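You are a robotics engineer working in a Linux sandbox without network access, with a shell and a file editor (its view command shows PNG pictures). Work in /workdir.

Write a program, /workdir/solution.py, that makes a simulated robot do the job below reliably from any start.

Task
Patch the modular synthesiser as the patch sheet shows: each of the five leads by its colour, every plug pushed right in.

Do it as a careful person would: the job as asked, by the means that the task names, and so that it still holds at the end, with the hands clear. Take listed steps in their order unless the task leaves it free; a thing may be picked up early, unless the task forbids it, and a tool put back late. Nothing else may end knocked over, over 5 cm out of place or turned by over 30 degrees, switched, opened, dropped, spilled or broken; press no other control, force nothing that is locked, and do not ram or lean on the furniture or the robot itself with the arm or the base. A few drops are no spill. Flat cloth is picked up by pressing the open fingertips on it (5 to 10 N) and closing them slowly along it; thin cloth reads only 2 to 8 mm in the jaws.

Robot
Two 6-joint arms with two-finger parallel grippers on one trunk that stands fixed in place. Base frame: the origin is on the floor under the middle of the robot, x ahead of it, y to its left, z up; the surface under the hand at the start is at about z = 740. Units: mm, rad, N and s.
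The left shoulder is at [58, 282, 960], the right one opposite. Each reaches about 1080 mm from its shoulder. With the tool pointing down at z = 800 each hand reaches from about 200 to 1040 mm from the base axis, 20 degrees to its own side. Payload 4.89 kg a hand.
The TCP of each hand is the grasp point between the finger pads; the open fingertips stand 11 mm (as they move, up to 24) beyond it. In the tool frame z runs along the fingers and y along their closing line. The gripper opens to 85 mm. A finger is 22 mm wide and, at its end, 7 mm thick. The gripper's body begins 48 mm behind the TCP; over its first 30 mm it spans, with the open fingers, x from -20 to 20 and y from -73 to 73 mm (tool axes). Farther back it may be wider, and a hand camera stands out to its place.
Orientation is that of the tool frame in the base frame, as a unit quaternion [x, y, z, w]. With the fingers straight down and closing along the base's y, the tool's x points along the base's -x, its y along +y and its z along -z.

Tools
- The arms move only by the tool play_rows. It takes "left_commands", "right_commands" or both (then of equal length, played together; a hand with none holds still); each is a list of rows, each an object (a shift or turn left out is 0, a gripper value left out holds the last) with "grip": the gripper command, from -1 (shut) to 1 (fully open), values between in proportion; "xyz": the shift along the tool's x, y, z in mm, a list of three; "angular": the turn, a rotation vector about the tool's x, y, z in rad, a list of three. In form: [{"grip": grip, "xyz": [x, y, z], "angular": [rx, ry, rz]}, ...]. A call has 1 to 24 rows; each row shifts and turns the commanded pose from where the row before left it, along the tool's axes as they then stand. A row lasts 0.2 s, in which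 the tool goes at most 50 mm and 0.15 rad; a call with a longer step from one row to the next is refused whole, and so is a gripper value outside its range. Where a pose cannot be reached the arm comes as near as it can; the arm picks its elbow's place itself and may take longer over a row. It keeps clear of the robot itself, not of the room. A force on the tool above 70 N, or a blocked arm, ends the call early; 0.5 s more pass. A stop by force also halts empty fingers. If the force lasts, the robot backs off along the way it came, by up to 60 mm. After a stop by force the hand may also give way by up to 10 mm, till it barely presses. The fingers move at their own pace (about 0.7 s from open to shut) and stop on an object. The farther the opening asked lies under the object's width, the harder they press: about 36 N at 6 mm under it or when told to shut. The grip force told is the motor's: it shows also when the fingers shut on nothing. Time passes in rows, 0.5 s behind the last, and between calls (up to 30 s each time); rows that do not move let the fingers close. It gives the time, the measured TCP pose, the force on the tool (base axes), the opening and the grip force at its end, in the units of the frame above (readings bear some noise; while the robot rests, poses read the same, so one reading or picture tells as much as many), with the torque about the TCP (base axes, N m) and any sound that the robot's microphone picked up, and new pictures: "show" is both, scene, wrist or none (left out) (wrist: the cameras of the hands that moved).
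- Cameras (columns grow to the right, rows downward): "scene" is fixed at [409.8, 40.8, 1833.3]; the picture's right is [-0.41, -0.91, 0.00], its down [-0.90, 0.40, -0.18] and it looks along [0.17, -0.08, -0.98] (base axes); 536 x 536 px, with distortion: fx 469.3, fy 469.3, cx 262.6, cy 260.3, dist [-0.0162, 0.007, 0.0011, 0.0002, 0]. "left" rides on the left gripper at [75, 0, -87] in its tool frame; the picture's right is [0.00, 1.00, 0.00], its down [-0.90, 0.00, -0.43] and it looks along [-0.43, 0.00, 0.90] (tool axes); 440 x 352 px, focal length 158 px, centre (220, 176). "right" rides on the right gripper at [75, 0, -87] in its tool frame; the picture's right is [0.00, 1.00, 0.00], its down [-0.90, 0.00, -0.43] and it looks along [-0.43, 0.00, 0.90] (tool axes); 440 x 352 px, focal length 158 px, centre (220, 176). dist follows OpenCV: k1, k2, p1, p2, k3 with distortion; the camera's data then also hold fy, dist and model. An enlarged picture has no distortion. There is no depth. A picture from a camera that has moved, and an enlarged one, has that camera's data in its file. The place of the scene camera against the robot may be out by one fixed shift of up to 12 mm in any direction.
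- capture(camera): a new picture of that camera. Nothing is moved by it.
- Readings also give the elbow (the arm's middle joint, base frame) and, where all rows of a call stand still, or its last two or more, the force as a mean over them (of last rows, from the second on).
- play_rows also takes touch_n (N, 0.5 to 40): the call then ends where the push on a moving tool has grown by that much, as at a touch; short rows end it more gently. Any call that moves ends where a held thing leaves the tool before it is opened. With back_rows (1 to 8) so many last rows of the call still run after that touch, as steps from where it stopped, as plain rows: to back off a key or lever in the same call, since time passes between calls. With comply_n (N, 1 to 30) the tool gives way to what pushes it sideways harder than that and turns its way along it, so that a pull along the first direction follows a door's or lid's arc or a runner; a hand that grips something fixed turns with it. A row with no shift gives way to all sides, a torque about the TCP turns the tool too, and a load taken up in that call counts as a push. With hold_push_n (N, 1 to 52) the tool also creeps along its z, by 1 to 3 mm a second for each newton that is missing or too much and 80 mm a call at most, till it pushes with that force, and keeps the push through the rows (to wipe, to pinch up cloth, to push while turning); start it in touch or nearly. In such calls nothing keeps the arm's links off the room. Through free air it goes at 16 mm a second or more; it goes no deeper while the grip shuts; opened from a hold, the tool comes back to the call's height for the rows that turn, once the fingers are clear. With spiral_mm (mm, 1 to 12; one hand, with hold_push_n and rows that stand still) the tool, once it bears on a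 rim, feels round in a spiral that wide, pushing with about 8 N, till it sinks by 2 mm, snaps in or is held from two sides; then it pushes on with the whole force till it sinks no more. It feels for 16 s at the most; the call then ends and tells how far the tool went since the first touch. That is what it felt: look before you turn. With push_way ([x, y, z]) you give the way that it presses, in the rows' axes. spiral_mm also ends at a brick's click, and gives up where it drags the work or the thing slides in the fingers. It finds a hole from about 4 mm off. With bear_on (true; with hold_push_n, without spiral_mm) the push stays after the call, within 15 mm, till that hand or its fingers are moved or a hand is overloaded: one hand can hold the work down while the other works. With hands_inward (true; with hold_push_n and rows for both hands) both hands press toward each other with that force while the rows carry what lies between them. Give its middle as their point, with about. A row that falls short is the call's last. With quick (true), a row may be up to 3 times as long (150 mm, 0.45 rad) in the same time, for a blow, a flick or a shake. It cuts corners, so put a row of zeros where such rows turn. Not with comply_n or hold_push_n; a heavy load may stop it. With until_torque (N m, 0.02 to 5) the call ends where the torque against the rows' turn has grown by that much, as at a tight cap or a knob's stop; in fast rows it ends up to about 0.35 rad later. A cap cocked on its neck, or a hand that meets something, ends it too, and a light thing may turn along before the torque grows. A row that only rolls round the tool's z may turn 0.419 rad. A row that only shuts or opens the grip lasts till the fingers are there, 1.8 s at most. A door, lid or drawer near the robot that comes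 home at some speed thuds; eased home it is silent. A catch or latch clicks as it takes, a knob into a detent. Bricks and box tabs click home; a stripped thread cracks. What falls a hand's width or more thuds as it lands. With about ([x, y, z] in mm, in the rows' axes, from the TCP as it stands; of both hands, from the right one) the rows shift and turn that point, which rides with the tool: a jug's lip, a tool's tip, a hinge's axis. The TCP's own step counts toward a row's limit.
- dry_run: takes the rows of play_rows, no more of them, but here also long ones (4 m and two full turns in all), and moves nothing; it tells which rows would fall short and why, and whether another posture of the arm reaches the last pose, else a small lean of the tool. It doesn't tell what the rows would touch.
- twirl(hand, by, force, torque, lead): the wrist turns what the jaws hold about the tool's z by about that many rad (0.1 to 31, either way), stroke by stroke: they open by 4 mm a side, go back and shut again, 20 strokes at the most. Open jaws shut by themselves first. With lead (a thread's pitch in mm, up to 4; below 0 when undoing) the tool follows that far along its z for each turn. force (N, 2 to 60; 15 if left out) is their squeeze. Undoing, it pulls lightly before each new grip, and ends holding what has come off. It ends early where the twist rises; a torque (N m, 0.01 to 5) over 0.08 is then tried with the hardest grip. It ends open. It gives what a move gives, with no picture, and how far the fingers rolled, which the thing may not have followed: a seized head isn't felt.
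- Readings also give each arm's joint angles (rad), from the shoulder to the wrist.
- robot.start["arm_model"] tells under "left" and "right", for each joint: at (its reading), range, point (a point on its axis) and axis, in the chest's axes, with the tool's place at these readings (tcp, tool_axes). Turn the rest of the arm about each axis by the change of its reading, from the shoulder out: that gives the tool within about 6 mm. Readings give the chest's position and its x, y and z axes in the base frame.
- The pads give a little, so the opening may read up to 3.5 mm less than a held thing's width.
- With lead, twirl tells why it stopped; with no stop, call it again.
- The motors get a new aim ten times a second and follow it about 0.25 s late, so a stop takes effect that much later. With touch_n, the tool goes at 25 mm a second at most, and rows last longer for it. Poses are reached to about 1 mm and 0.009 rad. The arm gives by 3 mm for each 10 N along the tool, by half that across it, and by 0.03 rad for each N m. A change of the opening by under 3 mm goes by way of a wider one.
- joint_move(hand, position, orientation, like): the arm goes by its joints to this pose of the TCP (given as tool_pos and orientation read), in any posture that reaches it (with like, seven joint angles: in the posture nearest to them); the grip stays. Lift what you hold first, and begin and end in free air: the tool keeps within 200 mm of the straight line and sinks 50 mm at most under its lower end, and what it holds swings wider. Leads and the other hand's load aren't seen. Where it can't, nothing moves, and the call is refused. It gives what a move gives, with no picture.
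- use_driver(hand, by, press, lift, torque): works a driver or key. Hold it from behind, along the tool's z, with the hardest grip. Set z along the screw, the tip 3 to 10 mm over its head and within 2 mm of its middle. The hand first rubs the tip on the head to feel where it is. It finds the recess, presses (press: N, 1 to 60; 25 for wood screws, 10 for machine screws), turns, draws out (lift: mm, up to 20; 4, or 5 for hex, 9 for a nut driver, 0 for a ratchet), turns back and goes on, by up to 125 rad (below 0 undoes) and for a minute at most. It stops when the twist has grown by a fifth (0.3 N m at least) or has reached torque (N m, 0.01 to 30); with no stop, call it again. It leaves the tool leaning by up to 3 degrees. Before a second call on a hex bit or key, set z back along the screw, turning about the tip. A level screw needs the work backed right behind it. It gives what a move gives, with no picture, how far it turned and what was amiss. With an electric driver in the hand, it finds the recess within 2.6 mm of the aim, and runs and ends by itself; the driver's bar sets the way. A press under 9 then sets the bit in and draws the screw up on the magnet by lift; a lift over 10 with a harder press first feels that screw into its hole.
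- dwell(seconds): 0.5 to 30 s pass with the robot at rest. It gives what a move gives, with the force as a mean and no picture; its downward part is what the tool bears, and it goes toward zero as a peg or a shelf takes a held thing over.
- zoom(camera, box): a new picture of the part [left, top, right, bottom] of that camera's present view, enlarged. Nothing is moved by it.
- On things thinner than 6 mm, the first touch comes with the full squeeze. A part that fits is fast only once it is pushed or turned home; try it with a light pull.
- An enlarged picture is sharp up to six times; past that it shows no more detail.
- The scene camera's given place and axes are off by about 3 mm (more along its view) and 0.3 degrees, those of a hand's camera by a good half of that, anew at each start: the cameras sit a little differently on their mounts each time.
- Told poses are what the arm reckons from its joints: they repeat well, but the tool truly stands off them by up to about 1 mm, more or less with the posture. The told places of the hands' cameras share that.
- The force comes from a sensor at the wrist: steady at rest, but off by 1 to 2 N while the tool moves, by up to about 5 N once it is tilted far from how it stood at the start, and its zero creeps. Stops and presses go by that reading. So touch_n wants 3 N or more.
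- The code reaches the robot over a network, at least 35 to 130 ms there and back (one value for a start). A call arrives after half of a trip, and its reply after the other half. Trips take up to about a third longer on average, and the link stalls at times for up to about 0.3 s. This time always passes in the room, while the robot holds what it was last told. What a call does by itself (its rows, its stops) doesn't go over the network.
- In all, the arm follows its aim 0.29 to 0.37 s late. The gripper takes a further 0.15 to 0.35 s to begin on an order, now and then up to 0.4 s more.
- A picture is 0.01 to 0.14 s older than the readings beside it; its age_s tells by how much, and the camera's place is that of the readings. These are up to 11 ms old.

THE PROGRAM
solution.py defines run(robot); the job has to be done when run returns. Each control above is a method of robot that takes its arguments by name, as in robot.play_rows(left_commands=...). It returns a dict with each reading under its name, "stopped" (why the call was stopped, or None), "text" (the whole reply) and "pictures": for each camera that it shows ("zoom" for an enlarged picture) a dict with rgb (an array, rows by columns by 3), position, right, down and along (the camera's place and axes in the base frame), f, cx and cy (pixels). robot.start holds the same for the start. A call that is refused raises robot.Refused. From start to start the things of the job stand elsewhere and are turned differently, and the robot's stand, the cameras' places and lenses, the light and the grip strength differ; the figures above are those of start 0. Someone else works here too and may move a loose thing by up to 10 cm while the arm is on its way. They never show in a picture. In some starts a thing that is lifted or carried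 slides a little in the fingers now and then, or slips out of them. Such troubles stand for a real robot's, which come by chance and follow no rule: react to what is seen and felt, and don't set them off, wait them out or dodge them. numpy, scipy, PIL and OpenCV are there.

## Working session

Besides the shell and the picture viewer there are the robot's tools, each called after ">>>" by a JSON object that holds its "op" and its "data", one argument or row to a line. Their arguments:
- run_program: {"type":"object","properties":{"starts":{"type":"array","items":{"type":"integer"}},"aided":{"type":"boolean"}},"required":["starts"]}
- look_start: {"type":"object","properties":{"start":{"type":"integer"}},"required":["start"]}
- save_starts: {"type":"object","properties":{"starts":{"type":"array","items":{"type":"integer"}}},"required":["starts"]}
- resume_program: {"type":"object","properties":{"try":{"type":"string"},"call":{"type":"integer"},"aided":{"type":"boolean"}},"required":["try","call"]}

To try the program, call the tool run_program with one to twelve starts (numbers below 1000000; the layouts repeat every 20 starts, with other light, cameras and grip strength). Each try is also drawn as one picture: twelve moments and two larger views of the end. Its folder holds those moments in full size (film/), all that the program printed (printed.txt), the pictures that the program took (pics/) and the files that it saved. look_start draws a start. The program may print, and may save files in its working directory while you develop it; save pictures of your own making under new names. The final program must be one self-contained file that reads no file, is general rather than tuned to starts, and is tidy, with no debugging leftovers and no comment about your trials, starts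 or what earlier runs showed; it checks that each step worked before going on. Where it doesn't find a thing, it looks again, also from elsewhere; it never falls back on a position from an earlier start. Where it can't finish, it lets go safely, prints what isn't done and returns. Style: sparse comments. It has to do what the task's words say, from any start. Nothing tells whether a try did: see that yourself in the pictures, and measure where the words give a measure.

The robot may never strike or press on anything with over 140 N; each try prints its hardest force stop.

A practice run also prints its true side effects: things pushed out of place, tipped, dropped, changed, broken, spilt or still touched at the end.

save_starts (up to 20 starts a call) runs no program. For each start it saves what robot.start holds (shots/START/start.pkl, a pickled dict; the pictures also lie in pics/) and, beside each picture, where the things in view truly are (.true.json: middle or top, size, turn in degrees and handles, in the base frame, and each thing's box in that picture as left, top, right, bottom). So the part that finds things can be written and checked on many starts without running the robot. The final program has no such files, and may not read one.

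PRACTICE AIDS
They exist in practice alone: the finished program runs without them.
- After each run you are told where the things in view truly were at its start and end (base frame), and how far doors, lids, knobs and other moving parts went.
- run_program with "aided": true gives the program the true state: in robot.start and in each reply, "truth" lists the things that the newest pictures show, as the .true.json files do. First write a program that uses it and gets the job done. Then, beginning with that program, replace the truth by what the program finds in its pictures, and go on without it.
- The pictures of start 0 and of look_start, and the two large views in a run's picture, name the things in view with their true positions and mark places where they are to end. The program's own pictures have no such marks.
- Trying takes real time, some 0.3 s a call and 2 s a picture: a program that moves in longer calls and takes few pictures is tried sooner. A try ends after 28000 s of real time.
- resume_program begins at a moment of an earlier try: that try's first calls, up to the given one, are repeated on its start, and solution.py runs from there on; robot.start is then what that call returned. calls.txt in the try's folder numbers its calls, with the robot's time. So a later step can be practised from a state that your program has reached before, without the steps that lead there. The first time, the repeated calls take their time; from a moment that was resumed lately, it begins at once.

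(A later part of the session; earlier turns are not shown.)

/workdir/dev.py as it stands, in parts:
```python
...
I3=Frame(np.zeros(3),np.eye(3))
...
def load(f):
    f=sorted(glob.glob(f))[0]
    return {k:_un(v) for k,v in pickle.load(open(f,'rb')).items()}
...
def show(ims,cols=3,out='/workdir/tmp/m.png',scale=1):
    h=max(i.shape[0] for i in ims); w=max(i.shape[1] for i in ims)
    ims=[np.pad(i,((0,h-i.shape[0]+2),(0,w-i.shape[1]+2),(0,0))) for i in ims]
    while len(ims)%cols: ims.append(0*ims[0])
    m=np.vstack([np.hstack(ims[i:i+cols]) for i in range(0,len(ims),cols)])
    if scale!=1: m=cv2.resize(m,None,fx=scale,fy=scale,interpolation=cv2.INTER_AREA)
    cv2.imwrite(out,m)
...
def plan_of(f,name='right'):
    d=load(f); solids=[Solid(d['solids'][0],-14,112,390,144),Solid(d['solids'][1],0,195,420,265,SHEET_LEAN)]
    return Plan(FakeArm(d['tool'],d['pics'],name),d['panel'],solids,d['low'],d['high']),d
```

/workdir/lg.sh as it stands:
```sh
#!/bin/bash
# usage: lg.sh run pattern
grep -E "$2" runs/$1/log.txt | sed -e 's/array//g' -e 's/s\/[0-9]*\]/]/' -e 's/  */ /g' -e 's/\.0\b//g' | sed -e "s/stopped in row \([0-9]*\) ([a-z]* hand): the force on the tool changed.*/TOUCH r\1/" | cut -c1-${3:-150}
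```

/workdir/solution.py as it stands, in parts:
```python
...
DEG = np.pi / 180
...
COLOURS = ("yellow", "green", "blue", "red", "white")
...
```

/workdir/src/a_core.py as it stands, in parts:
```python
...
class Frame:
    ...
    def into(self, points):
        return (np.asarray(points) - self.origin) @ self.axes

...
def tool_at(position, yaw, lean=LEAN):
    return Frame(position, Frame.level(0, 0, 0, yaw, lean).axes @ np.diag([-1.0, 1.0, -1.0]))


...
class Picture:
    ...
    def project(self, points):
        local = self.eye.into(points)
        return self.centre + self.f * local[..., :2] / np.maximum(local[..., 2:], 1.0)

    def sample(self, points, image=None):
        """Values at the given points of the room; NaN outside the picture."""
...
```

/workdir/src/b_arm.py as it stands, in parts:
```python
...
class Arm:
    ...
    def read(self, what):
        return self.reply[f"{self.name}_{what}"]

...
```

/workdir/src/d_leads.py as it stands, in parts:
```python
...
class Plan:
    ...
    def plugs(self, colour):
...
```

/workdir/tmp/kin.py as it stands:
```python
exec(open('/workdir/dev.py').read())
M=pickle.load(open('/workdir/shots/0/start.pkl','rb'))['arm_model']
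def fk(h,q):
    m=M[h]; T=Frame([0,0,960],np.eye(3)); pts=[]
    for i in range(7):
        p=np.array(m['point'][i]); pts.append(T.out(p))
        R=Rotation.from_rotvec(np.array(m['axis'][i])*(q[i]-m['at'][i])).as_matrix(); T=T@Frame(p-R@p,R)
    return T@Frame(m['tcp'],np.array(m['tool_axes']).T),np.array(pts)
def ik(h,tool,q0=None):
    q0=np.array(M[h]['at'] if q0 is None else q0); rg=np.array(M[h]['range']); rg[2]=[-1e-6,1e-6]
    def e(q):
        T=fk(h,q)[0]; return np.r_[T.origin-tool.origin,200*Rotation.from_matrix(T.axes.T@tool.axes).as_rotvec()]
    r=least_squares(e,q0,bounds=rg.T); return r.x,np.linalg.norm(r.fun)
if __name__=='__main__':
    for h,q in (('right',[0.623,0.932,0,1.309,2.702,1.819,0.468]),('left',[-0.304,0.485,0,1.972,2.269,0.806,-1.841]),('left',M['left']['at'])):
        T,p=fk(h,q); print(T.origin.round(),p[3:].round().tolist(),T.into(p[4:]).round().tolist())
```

View /workdir/tmp/m.png

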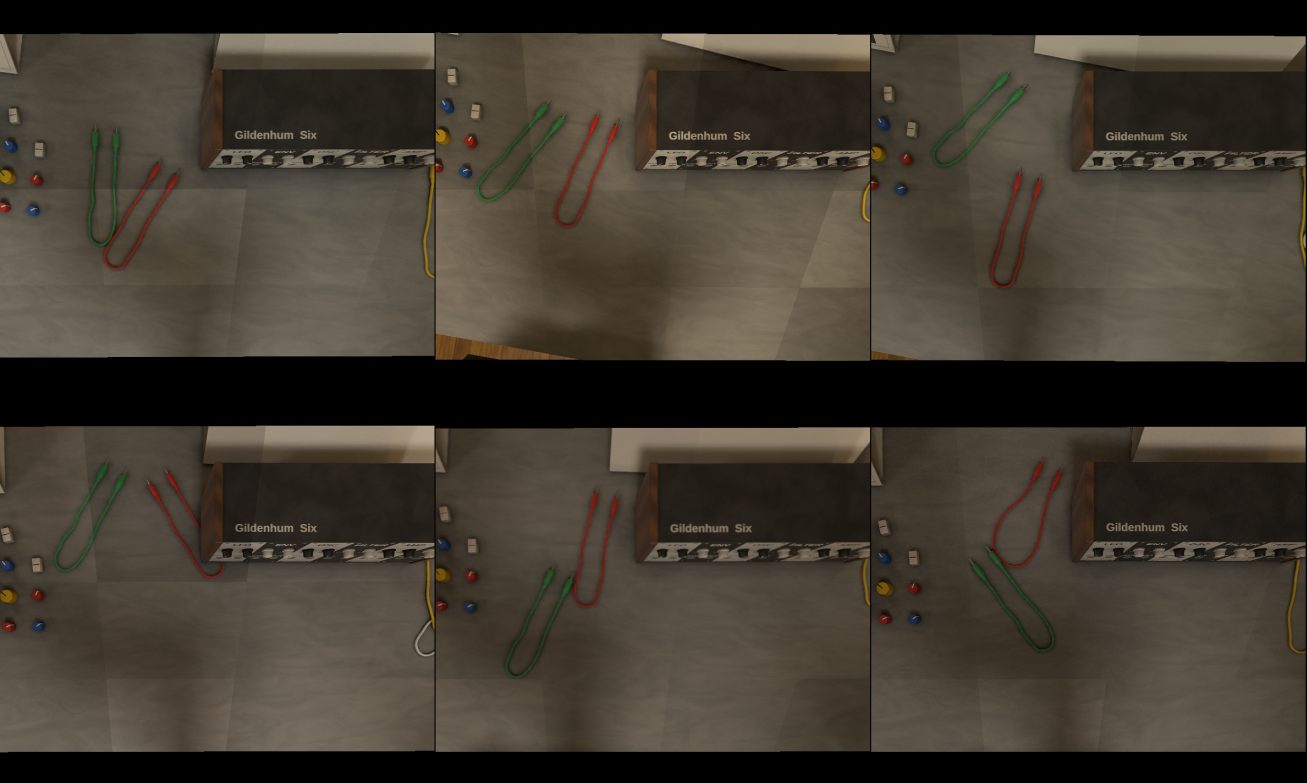

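```bash
cd /workdir && cat > tmp/p2.py <<'E'
exec(open('dev.py').read())
from multiprocessing import Pool
def one(f):
    global log
    got=[]
    def log(*a):
        if a[0]=='plug': got.append(a[1:])
    try: plan,d=plan_of(f)
    except Exception as e: return []
    out=[]
    for c in COLOURS:
        got.clear(); ps=plan.plugs(c)
        ts=[np.array(t['centre'],float) for t in d['truth'] or [] if t['name'].startswith(c+' patch plug') and t['centre'][2]<756]
        for p,g in zip(ps,got):
            e=min([np.linalg.norm((p.out([-10,0,0])-t)[:2]) for t in ts],default=99)
            out.append((f,c,'ok' if e<6 else 'FALSE',g[3],d['panel'].into(p.origin)[:2].round(),round(e)))
        for t in ts:
            if not any(np.linalg.norm((p.out([-10,0,0])-t)[:2])<6 for p in ps) and plan.sample(ndimage.distance_transform_edt(~plan.hidden),t[None])[0]>25:
                out.append((f,c,'MISS',None,d['panel'].into(t).round(),0))
    return out
fs=sorted(sum([glob.glob(a+'/k*_plan.pkl') for a in sys.argv[1:]],[]))
R=sum(Pool(os.cpu_count()).map(one,fs),[])
for c in COLOURS:
    a=np.array([r[3] for r in R if r[2]=='ok' and r[1]==c]); print(c,len(a),a.min(0),np.percentile(a,5,axis=0).round(2))
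for r in R:
    if r[2]!='ok': print(r[0][5:-9],*r[1:])
E
nproc; time python3 tmp/p2.py 'runs/011_start[1456]' runs/011_start13
```

```text
2
yellow 51 [0.62 0.42 0.5  0.86] [0.7  0.52 0.52 0.9 ]
green 15 [0.96 0.89 0.7  0.92] [0.96 0.9  0.71 0.93]
blue 29 [0.72 0.74 0.52 0.88] [0.9  0.8  0.66 0.9 ]
red 35 [0.9  0.78 0.54 0.85] [0.92 0.86 0.57 0.87]
white 26 [0.69 0.62 0.67 0.85] [0.7  0.65 0.7  0.92]
011_start1/k003 white FALSE [0.67 0.81 0.44 0.49] [248. 524.] 816
011_start1/k032 white FALSE [0.67 0.74 0.35 0.55] [250. 524.] 817
011_start1/k049 white FALSE [0.9  0.89 0.87 0.97] [ 108. -310.] 39
011_start1/k056 white FALSE [0.86 0.79 0.8  0.91] [ -84. -420.] 47
011_start1/k062 white FALSE [0.87 0.83 0.87 0.96] [ -84. -420.] 47
011_start13/k003 red FALSE [0.97 0.93 0.72 0.98] [163. 215.] 38
011_start13/k003 white FALSE [0.54 0.97 0.56 0.31] [138. 547.] 851
011_start13/k015 red FALSE [0.98 0.95 0.58 0.97] [162. 216.] 38
011_start13/k015 white FALSE [0.61 0.89 0.64 0.41] [137. 546.] 850
011_start13/k029 red FALSE [0.65 0.98 0.22 0.96] [-19. -41.] 99
011_start13/k029 red FALSE [0.83 0.56 0.68 0.75] [-193.  -27.] 99
011_start13/k030 white FALSE [0.67 0.94 0.69 0.31] [137. 547.] 851
011_start13/k031 red FALSE [0.78 0.44 0.29 0.87] [-133.   -6.] 99
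011_start13/k043 red FALSE [0.74 0.5  0.25 0.91] [-132.   -5.] 99
011_start4/k003 green FALSE [0.98 0.89 0.8  0.98] [147. 284.] 99
011_start4/k003 green FALSE [0.96 0.97 0.68 0.96] [173. 312.] 99
011_start4/k015 white FALSE [0.56 0.89 0.42 0.66] [214. 523.] 876
011_start4/k029 green FALSE [0.54 0.99 0.02 0.97] [-19. 123.] 99
011_start4/k029 red FALSE [0.67 0.98 0.21 0.82] [-19.  -7.] 99
011_start4/k029 red FALSE [0.63 1.   0.1  1.  ] [-19. -40.] 99
011_start4/k042 green FALSE [0.7  0.98 0.26 0.96] [-19. 175.] 99
011_start4/k042 green FALSE [0.69 1.   0.2  0.94] [-19.  76.] 99
011_start4/k054 green FALSE [0.69 0.98 0.23 0.98] [-19. 175.] 99
011_start5/k016 white FALSE [0.73 0.66 0.25 0.7 ] [221. 555.] 881
011_start5/k017 red FALSE [0.93 0.94 0.76 0.98] [-331. -193.] 8
011_start5/k017 red MISS None [-314. -185.    6.] 0
011_start5/k036 green FALSE [0.69 0.99 0.1  0.88] [-19.  24.] 99
011_start5/k036 red FALSE [0.7  0.98 0.24 0.8 ] [-19. -42.] 99
011_start5/k036 red FALSE [0.66 0.98 0.18 0.87] [-19.  -9.] 99
011_start5/k075 white MISS None [-227.  -78.    6.] 0
011_start5/k102 green FALSE [0.7  1.   0.12 0.92] [-19.  26.] 99
011_start5/k102 blue FALSE [0.7  1.   0.27 0.97] [ -19. -105.] 99
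011_start5/k102 blue FALSE [0.67 1.   0.09 0.91] [-19.  57.] 99
011_start5/k102 red FALSE [0.69 1.   0.21 1.  ] [-19. -41.] 99
011_start5/k102 red FALSE [0.72 1.   0.24 0.81] [-19.  -7.] 99
011_start5/k102 white FALSE [0.64 1.   0.24 0.76] [-19. -73.] 99
011_start5/k102 white FALSE [0.61 0.99 0.07 0.97] [ -19. -140.] 99
011_start5/k104 green FALSE [0.68 1.   0.12 0.91] [-19.  25.] 99
011_start5/k104 blue FALSE [0.72 1.   0.21 0.98] [ -19. -105.] 99
011_start5/k104 blue FALSE [0.67 1.   0.08 0.92] [-19.  57.] 99
011_start5/k104 red FALSE [0.71 1.   0.13 0.96] [-19. -41.] 99
011_start5/k104 red FALSE [0.73 0.98 0.23 0.74] [-19.  -7.] 99
011_start5/k104 white FALSE [0.62 1.   0.1  0.98] [ -19. -140.] 99
011_start5/k104 white FALSE [0.64 1.   0.23 0.76] [-19. -73.] 99
011_start6/k003 white FALSE [0.61 0.94 0.68 0.37] [163. 552.] 862
011_start6/k010 white FALSE [0.61 0.97 0.72 0.37] [163. 553.] 863
011_start6/k016 white FALSE [0.61 0.98 0.72 0.43] [163. 554.] 863
011_start6/k036 red FALSE [0.67 1.   0.16 0.93] [-20. -40.] 99
011_start6/k049 green FALSE [0.71 0.97 0.25 0.98] [-19. 169.] 99
011_start6/k056 yellow FALSE [0.67 0.88 0.19 0.96] [-18. 204.] 218
011_start6/k056 green FALSE [0.72 0.97 0.26 0.97] [-19. 170.] 99
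011_start6/k079 yellow FALSE [0.66 0.92 0.2  0.87] [-18. 202.] 99
011_start6/k079 red FALSE [0.6  1.   0.11 0.99] [-19.   7.] 99
011_start6/k095 yellow FALSE [0.65 0.92 0.19 0.91] [-18. 202.] 99
real	0m38.510s
user	1m11.563s
sys	0m2.974s
```

```bash
cd /workdir && cat > tmp/k3.py <<'E'
exec(open('tmp/kin.py').read().split("if __name__")[0])
for h,p,yaw in (('right',[300,-540,980],-20),('right',[260,-560,980],-20),('right',[330,-660,1120],-20),('left',[330,660,1120],20)):
    q,e=ik(h,tool_at(p,yaw*DEG,0)); T,pts=fk(h,q); print(h,p,round(e,1),q.round(2),pts.round().tolist())
E
python3 tmp/k3.py; grep -n "elbow" -r runs/011_start1/calls.txt | head -3
```

```text
right [300, -540, 980] 0.0 [-0.99 -0.63  0.    2.41  1.78  1.57 -0.64] [[60.0, -420.0, 960.0], [175.0, -344.0, 960.0], [175.0, -344.0, 960.0], [-73.0, -207.0, 1303.0], [139.0, -527.0, 1222.0], [245.0, -457.0, 1222.0], [300.0, -540.0, 1122.0]]
right [260, -560, 980] 0.0 [-1.19 -0.73  0.    2.44  1.71  1.57 -0.84] [[60.0, -420.0, 960.0], [188.0, -369.0, 960.0], [188.0, -369.0, 960.0], [-39.0, -153.0, 1276.0], [105.0, -514.0, 1222.0], [223.0, -467.0, 1222.0], [260.0, -560.0, 1122.0]]
right [330, -660, 1120] 0.0 [-1.11 -0.38  0.    1.93  1.55  1.57 -0.76] [[60.0, -420.0, 960.0], [183.0, -358.0, 960.0], [183.0, -358.0, 960.0], [-4.0, -277.0, 1355.0], [172.0, -627.0, 1362.0], [285.0, -571.0, 1362.0], [330.0, -660.0, 1262.0]]
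left [330, 660, 1120] 0.0 [-1.11 -0.38  0.    1.93  1.55  1.57 -0.76] [[60.0, 420.0, 960.0], [183.0, 358.0, 960.0], [183.0, 358.0, 960.0], [-4.0, 277.0, 1355.0], [172.0, 627.0, 1362.0], [285.0, 571.0, 1362.0], [330.0, 660.0, 1262.0]]
```

```bash
cd /workdir && ./lg.sh 011_start3 " \. |TROUBLE|==" 200 | grep -n "TROUBLE the right" | head -3; ./lg.sh 011_start3 " \. |TROUBLE|==" 200 | grep -m1 -B6 -A8 "TROUBLE the right"; python3 - <<'E'
import cv2,numpy as np
ims=[cv2.imread(f'/workdir/shots/{s}/pics/000_scene.png') for s in (3,10,5)]
cv2.imwrite('/workdir/tmp/m.png',cv2.resize(np.hstack(ims),None,fx=0.8,fy=0.8,interpolation=cv2.INTER_AREA))
E
```

```text
95:[177 195] !! TROUBLE the right arm was stopped: stopped in row 9 (right hand): the arm was blocked; the commanded pose is now the measured one
101:[182 206] !! TROUBLE the right arm was stopped: stopped in row 8 (right hand): the arm was blocked (forearm on something outside); the commanded pose is now the measured one
103:[183 207] !! TROUBLE the right arm was stopped: stopped in row 2 (right hand): the arm was blocked (forearm on something outside); the commanded pose is now the measured one
[171 187] . r 2 [ 713.1 -173.8 789. ] 18 F [-0.4 0.6 -0.8] gap 17.3 
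[172 188] . r 3 [ 713.6 -173.6 773.4] 18 F [-0.3 1. -0.6] gap 17.3 {'touch_n': 6} 
[173 190] . r 8 [ 713.4 -173.8 766.7] 18 F [-0.3 0.8 -0.7] gap 17.3 {'touch_n': 4} TOUCH r8
[174 192] . r 1 [ 713.4 -173.8 766.8] 18 F [-0.2 1. -0.5] gap 10.1 
[176 193] . r 3 [ 712.9 -173.7 835.8] 18 F [-0.6 1. -1.4] gap 10.1 
[177 195] . r 12 [ 672.5 -181.3 1030.7] 15 F [-0.4 1.6 -1.2] gap 10.1 stopped in row 9 (right hand): the arm was blocked; the commanded pose is now the measured one 
[177 195] !! TROUBLE the right arm was stopped: stopped in row 9 (right hand): the arm was blocked; the commanded pose is now the measured one
[178 197] . r 8 [ 712.4 -173.3 835.4] 18 F [-0.5 1.1 -1.3] gap 10.1 
[179 201] . r 14 [ 711.8 -173.4 769.3] 18 F [-0.4 0.9 -0.3] gap 10.1 {'touch_n': 6} 
[180 202] . r 1 [ 711.6 -173.6 768.2] 18 F [-0.6 1.2 -0.8] gap 18 
[181 203] . r 3 [ 678.4 -184.7 828.5] 18 F [ 0. 0.8 -1.1] gap 18 
[182 206] . r 10 [ 602.3 -135.3 1065.5] 13 F [-0.2 0.1 0.1] gap 85.3 stopped in row 8 (right hand): the arm was blocked (forearm on something outside); the commanded pose is now the measured one 
[182 206] !! TROUBLE the right arm was stopped: stopped in row 8 (right hand): the arm was blocked (forearm on something outside); the commanded pose is now the measured one
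[183 207] . r 5 [ 598.8 -135.9 1054.5] 12 F [ 0.4 -0.6 -0.2] gap 85.3 stopped in row 2 (right hand): the arm was blocked (forearm on something outside); the commanded pose is now the measured one 
[183 207] !! TROUBLE the right arm was stopped: stopped in row 2 (right hand): the arm was blocked (forearm on something outside); the commanded pose is now the measured one
```

View /workdir/tmp/m.png

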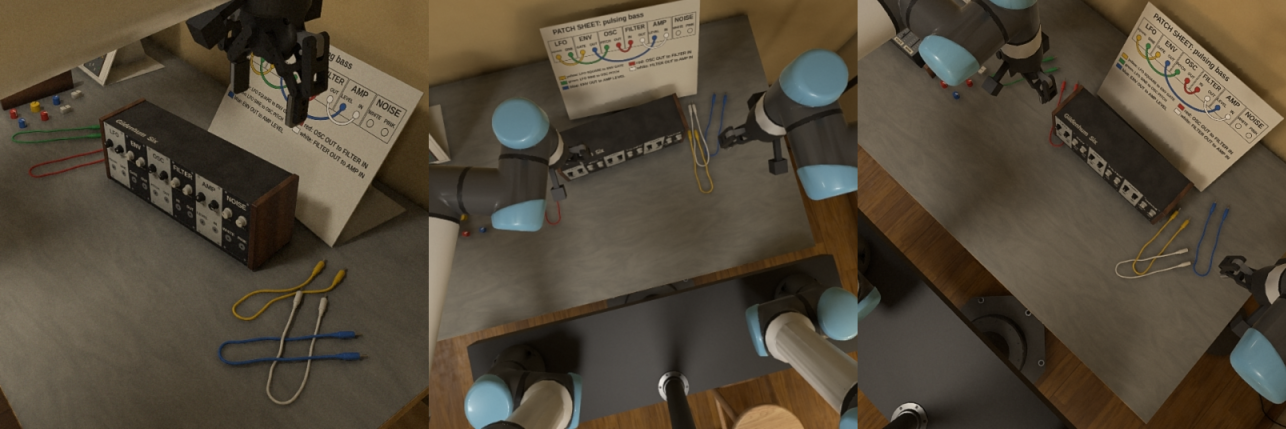

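```bash
cd /workdir && ./lg.sh 011_start3 " \. r" 120 | head -12; python3 - <<'E'
import cv2,numpy as np,glob
fs=sorted(glob.glob('/workdir/runs/011_start3/film/*')); print([f.split('/')[-1] for f in fs])
ims=[cv2.imread(f) for f in fs]; ims=[cv2.resize(i,(420,int(420*i.shape[0]/i.shape[1])),interpolation=cv2.INTER_AREA) for i in ims]
sel=[ims[i] for i in (0,1,5,6,7,8)]
cv2.imwrite('/workdir/tmp/m.png',np.vstack([np.hstack(sel[:3]),np.hstack(sel[3:])]))
E
```

```text
[1 1] . r 1 [ 536.4 -164. 1137.4] 0 F [-0.2 -0.2 -0.1] gap 85.3 
[5 5] . r 12 [ 329.6 -660. 1119.7] -20 F [ 0.1 0.5 -0.3] gap 85.3 
[156 180] . r 13 [ 642.7 -206.1 1216.1] 10 F [ 2. -13.3 -23.1] gap 81.7 
[169 185] . r 10 [ 714.9 -170.8 837.6] 19 F [-0.1 1.1 -1.4] gap 40 
[171 187] . r 2 [ 713.1 -173.8 789. ] 18 F [-0.4 0.6 -0.8] gap 17.3 
[172 188] . r 3 [ 713.6 -173.6 773.4] 18 F [-0.3 1. -0.6] gap 17.3 {'touch_n': 6} 
[173 190] . r 8 [ 713.4 -173.8 766.7] 18 F [-0.3 0.8 -0.7] gap 17.3 {'touch_n': 4} TOUCH r8
[174 192] . r 1 [ 713.4 -173.8 766.8] 18 F [-0.2 1. -0.5] gap 10.1 
[176 193] . r 3 [ 712.9 -173.7 835.8] 18 F [-0.6 1. -1.4] gap 10.1 
[177 195] . r 12 [ 672.5 -181.3 1030.7] 15 F [-0.4 1.6 -1.2] gap 10.1 stopped in row 9 (right hand): the arm was blocked
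[178 197] . r 8 [ 712.4 -173.3 835.4] 18 F [-0.5 1.1 -1.3] gap 10.1 
[179 201] . r 14 [ 711.8 -173.4 769.3] 18 F [-0.4 0.9 -0.3] gap 10.1 {'touch_n': 6} 
['00_0s.png', '01_17s.png', '02_35s.png', '03_52s.png', '04_74s.png', '05_93s.png', '06_119s.png', '07_142s.png', '08_172s.png', '09_206s.png', '10_244s.png', '11_286s.png']
```

View /workdir/tmp/m.png

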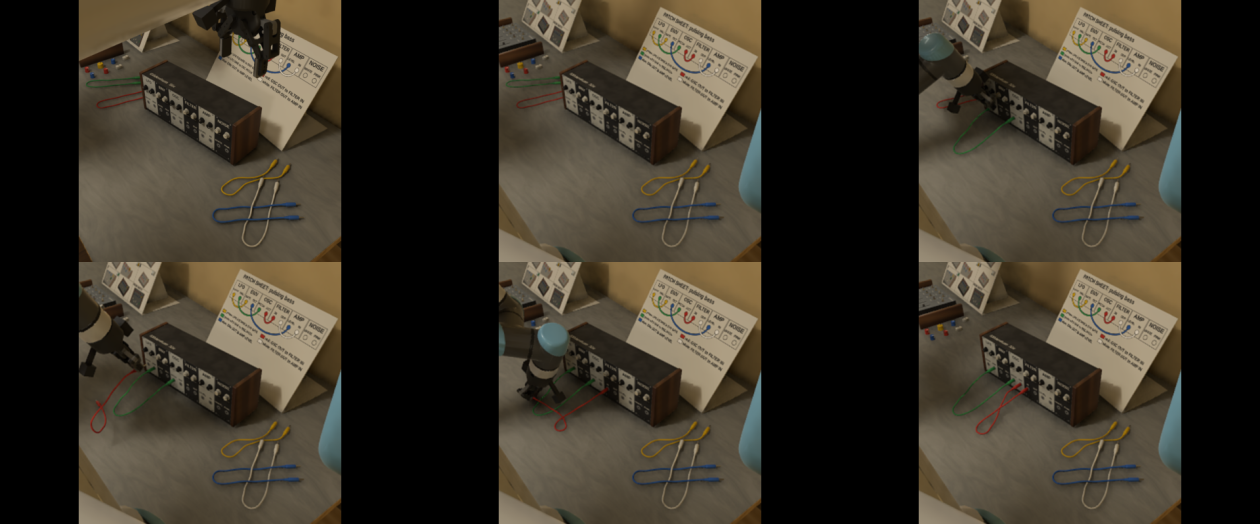

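```bash
cd /workdir && ls runs/011_start3 | grep -v "^k0"; sort runs/011_start3/printed.txt | uniq -c | sort -rn | cut -c1-200 | head -8; python3 - <<'E'
import cv2,numpy as np,glob,pickle
for s in range(20):
    st=pickle.load(open(f'/workdir/shots/{s}/start.pkl','rb')); print(s,np.round(st['pictures']['scene']['position']).tolist(),end='; ')
fs=sorted(glob.glob('/workdir/runs/011_start3/film/*'))
ims=[cv2.imread(f) for f in fs[9:]]; h,w=ims[0].shape[:2]; ims=[cv2.resize(i[:,(w-h)//2:(w+h)//2],(400,400),interpolation=cv2.INTER_AREA) for i in ims]
cv2.imwrite('/workdir/tmp/m.png',np.hstack(ims))
E
```

```text
calls.txt
film
film.png
log.txt
pics
printed.txt
solution.py
     19 Trying again: the right arm was stopped: stopped in row 3 (right hand): the arm was blocked (forearm on something outside); the commanded pose is now the measured one.
     11 Trying again: the right arm was stopped: stopped in row 2 (right hand): the arm was blocked (forearm on something outside); the commanded pose is now the measured one.
      4 Trying again: the right arm was stopped: stopped in row 3 (right hand): the arm was blocked; the commanded pose is now the measured one.
      2 Trying again: the right arm was stopped: stopped in row 4 (right hand): the arm was blocked (forearm on something outside); the commanded pose is now the measured one.
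      1 Trying again: the right arm was stopped: stopped in row 9 (right hand): the arm was blocked; the commanded pose is now the measured one.
      1 Trying again: the right arm was stopped: stopped in row 8 (right hand): the arm was blocked (forearm on something outside); the commanded pose is now the measured one.
      1 Trying again: the right arm was stopped: stopped in row 5 (right hand): the arm was blocked; the commanded pose is now the measured one.
      1 Trying again: the right arm was stopped: stopped in row 1 (right hand): the arm was blocked (forearm on something outside); the commanded pose is now the measured one.
0 [410.0, 41.0, 1833.0]; 1 [422.0, 965.0, 1300.0]; 2 [362.0, 655.0, 1579.0]; 3 [148.0, -574.0, 1439.0]; 4 [219.0, -36.0, 1801.0]; 5 [395.0, -69.0, 1829.0]; 6 [260.0, -78.0, 1862.0]; 7 [-309.0, -992.0, 1265.0]; 8 [350.0, -698.0, 1492.0]; 9 [441.0, 134.0, 1865.0]; 10 [329.0, 5.0, 1847.0]; 11 [-7.0, 10.0, 1487.0]; 12 [-0.0, 9.0, 1495.0]; 13 [155.0, -740.0, 1204.0]; 14 [433.0, -745.0, 1293.0]; 15 [-182.0, 1452.0, 1350.0]; 16 [-319.0, 2526.0, 1602.0]; 17 [241.0, -273.0, 2167.0]; 18 [273.0, -27.0, 1822.0]; 19 [383.0, -99.0, 1826.0]; 
```

View /workdir/tmp/m.png

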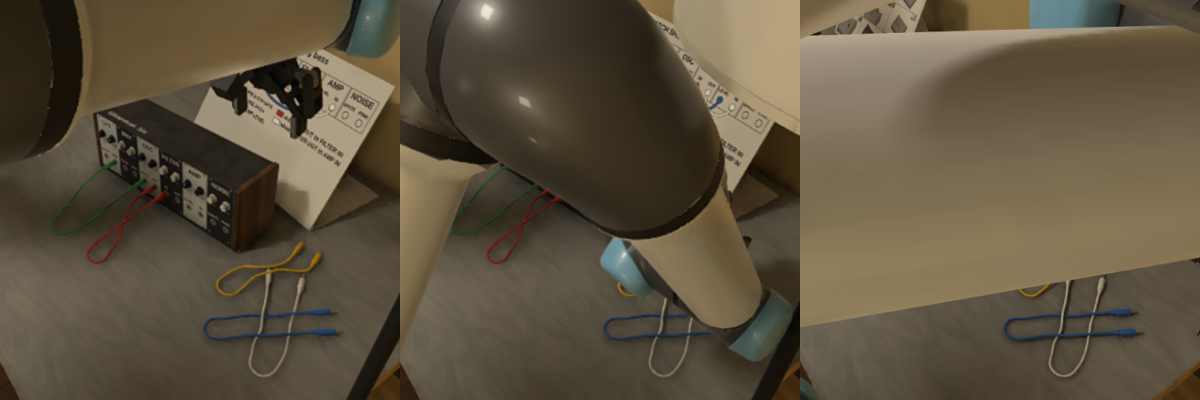

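```bash
cd /workdir && cat > tmp/v3.py <<'E'
exec(open('dev.py').read())
ims=[]
for s,cam in ((3,'right'),(10,'right'),(7,'scene'),(16,'scene'),(15,'scene'),(17,'scene')):
    st=pickle.load(open(f'/workdir/shots/{s}/start.pkl','rb')); p=Picture(st['pictures'][cam],I3)
    import json
    j=json.load(open(glob.glob(f'shots/{s}/pics/*right.true.json')[0])); j=j if isinstance(j,list) else j.get('things',j)
    c=np.array([t for t in j if 'modular' in t['name']][0]['centre'],float)
    im=np.ascontiguousarray((p.rgb*1.5).clip(0,255).astype(np.uint8)[...,::-1])
    o=c*[1,1,0]+[0,-765,0]; a=np.arange(0,361,15)*DEG
    for r,z in ((190,1300),(150,1545),(140,0),(12,740)):
        pts=o+np.c_[r*np.cos(a),r*np.sin(a),z+0*a]; ok=p.eye.into(pts)[:,2]>30
        for q in p.project(pts[ok]): cv2.circle(im,tuple(np.clip(q,-999,999).astype(int).tolist()),1,(0,0,255),-1)
    cv2.putText(im,f'{s} {c[:2]}',(2,14),0,0.5,(0,255,255),1)
    ims.append(cv2.resize(im,None,fx=440/im.shape[1],fy=440/im.shape[1],interpolation=cv2.INTER_AREA))
show(ims,3)
E
python3 tmp/v3.py
```

```text
(no output)
```

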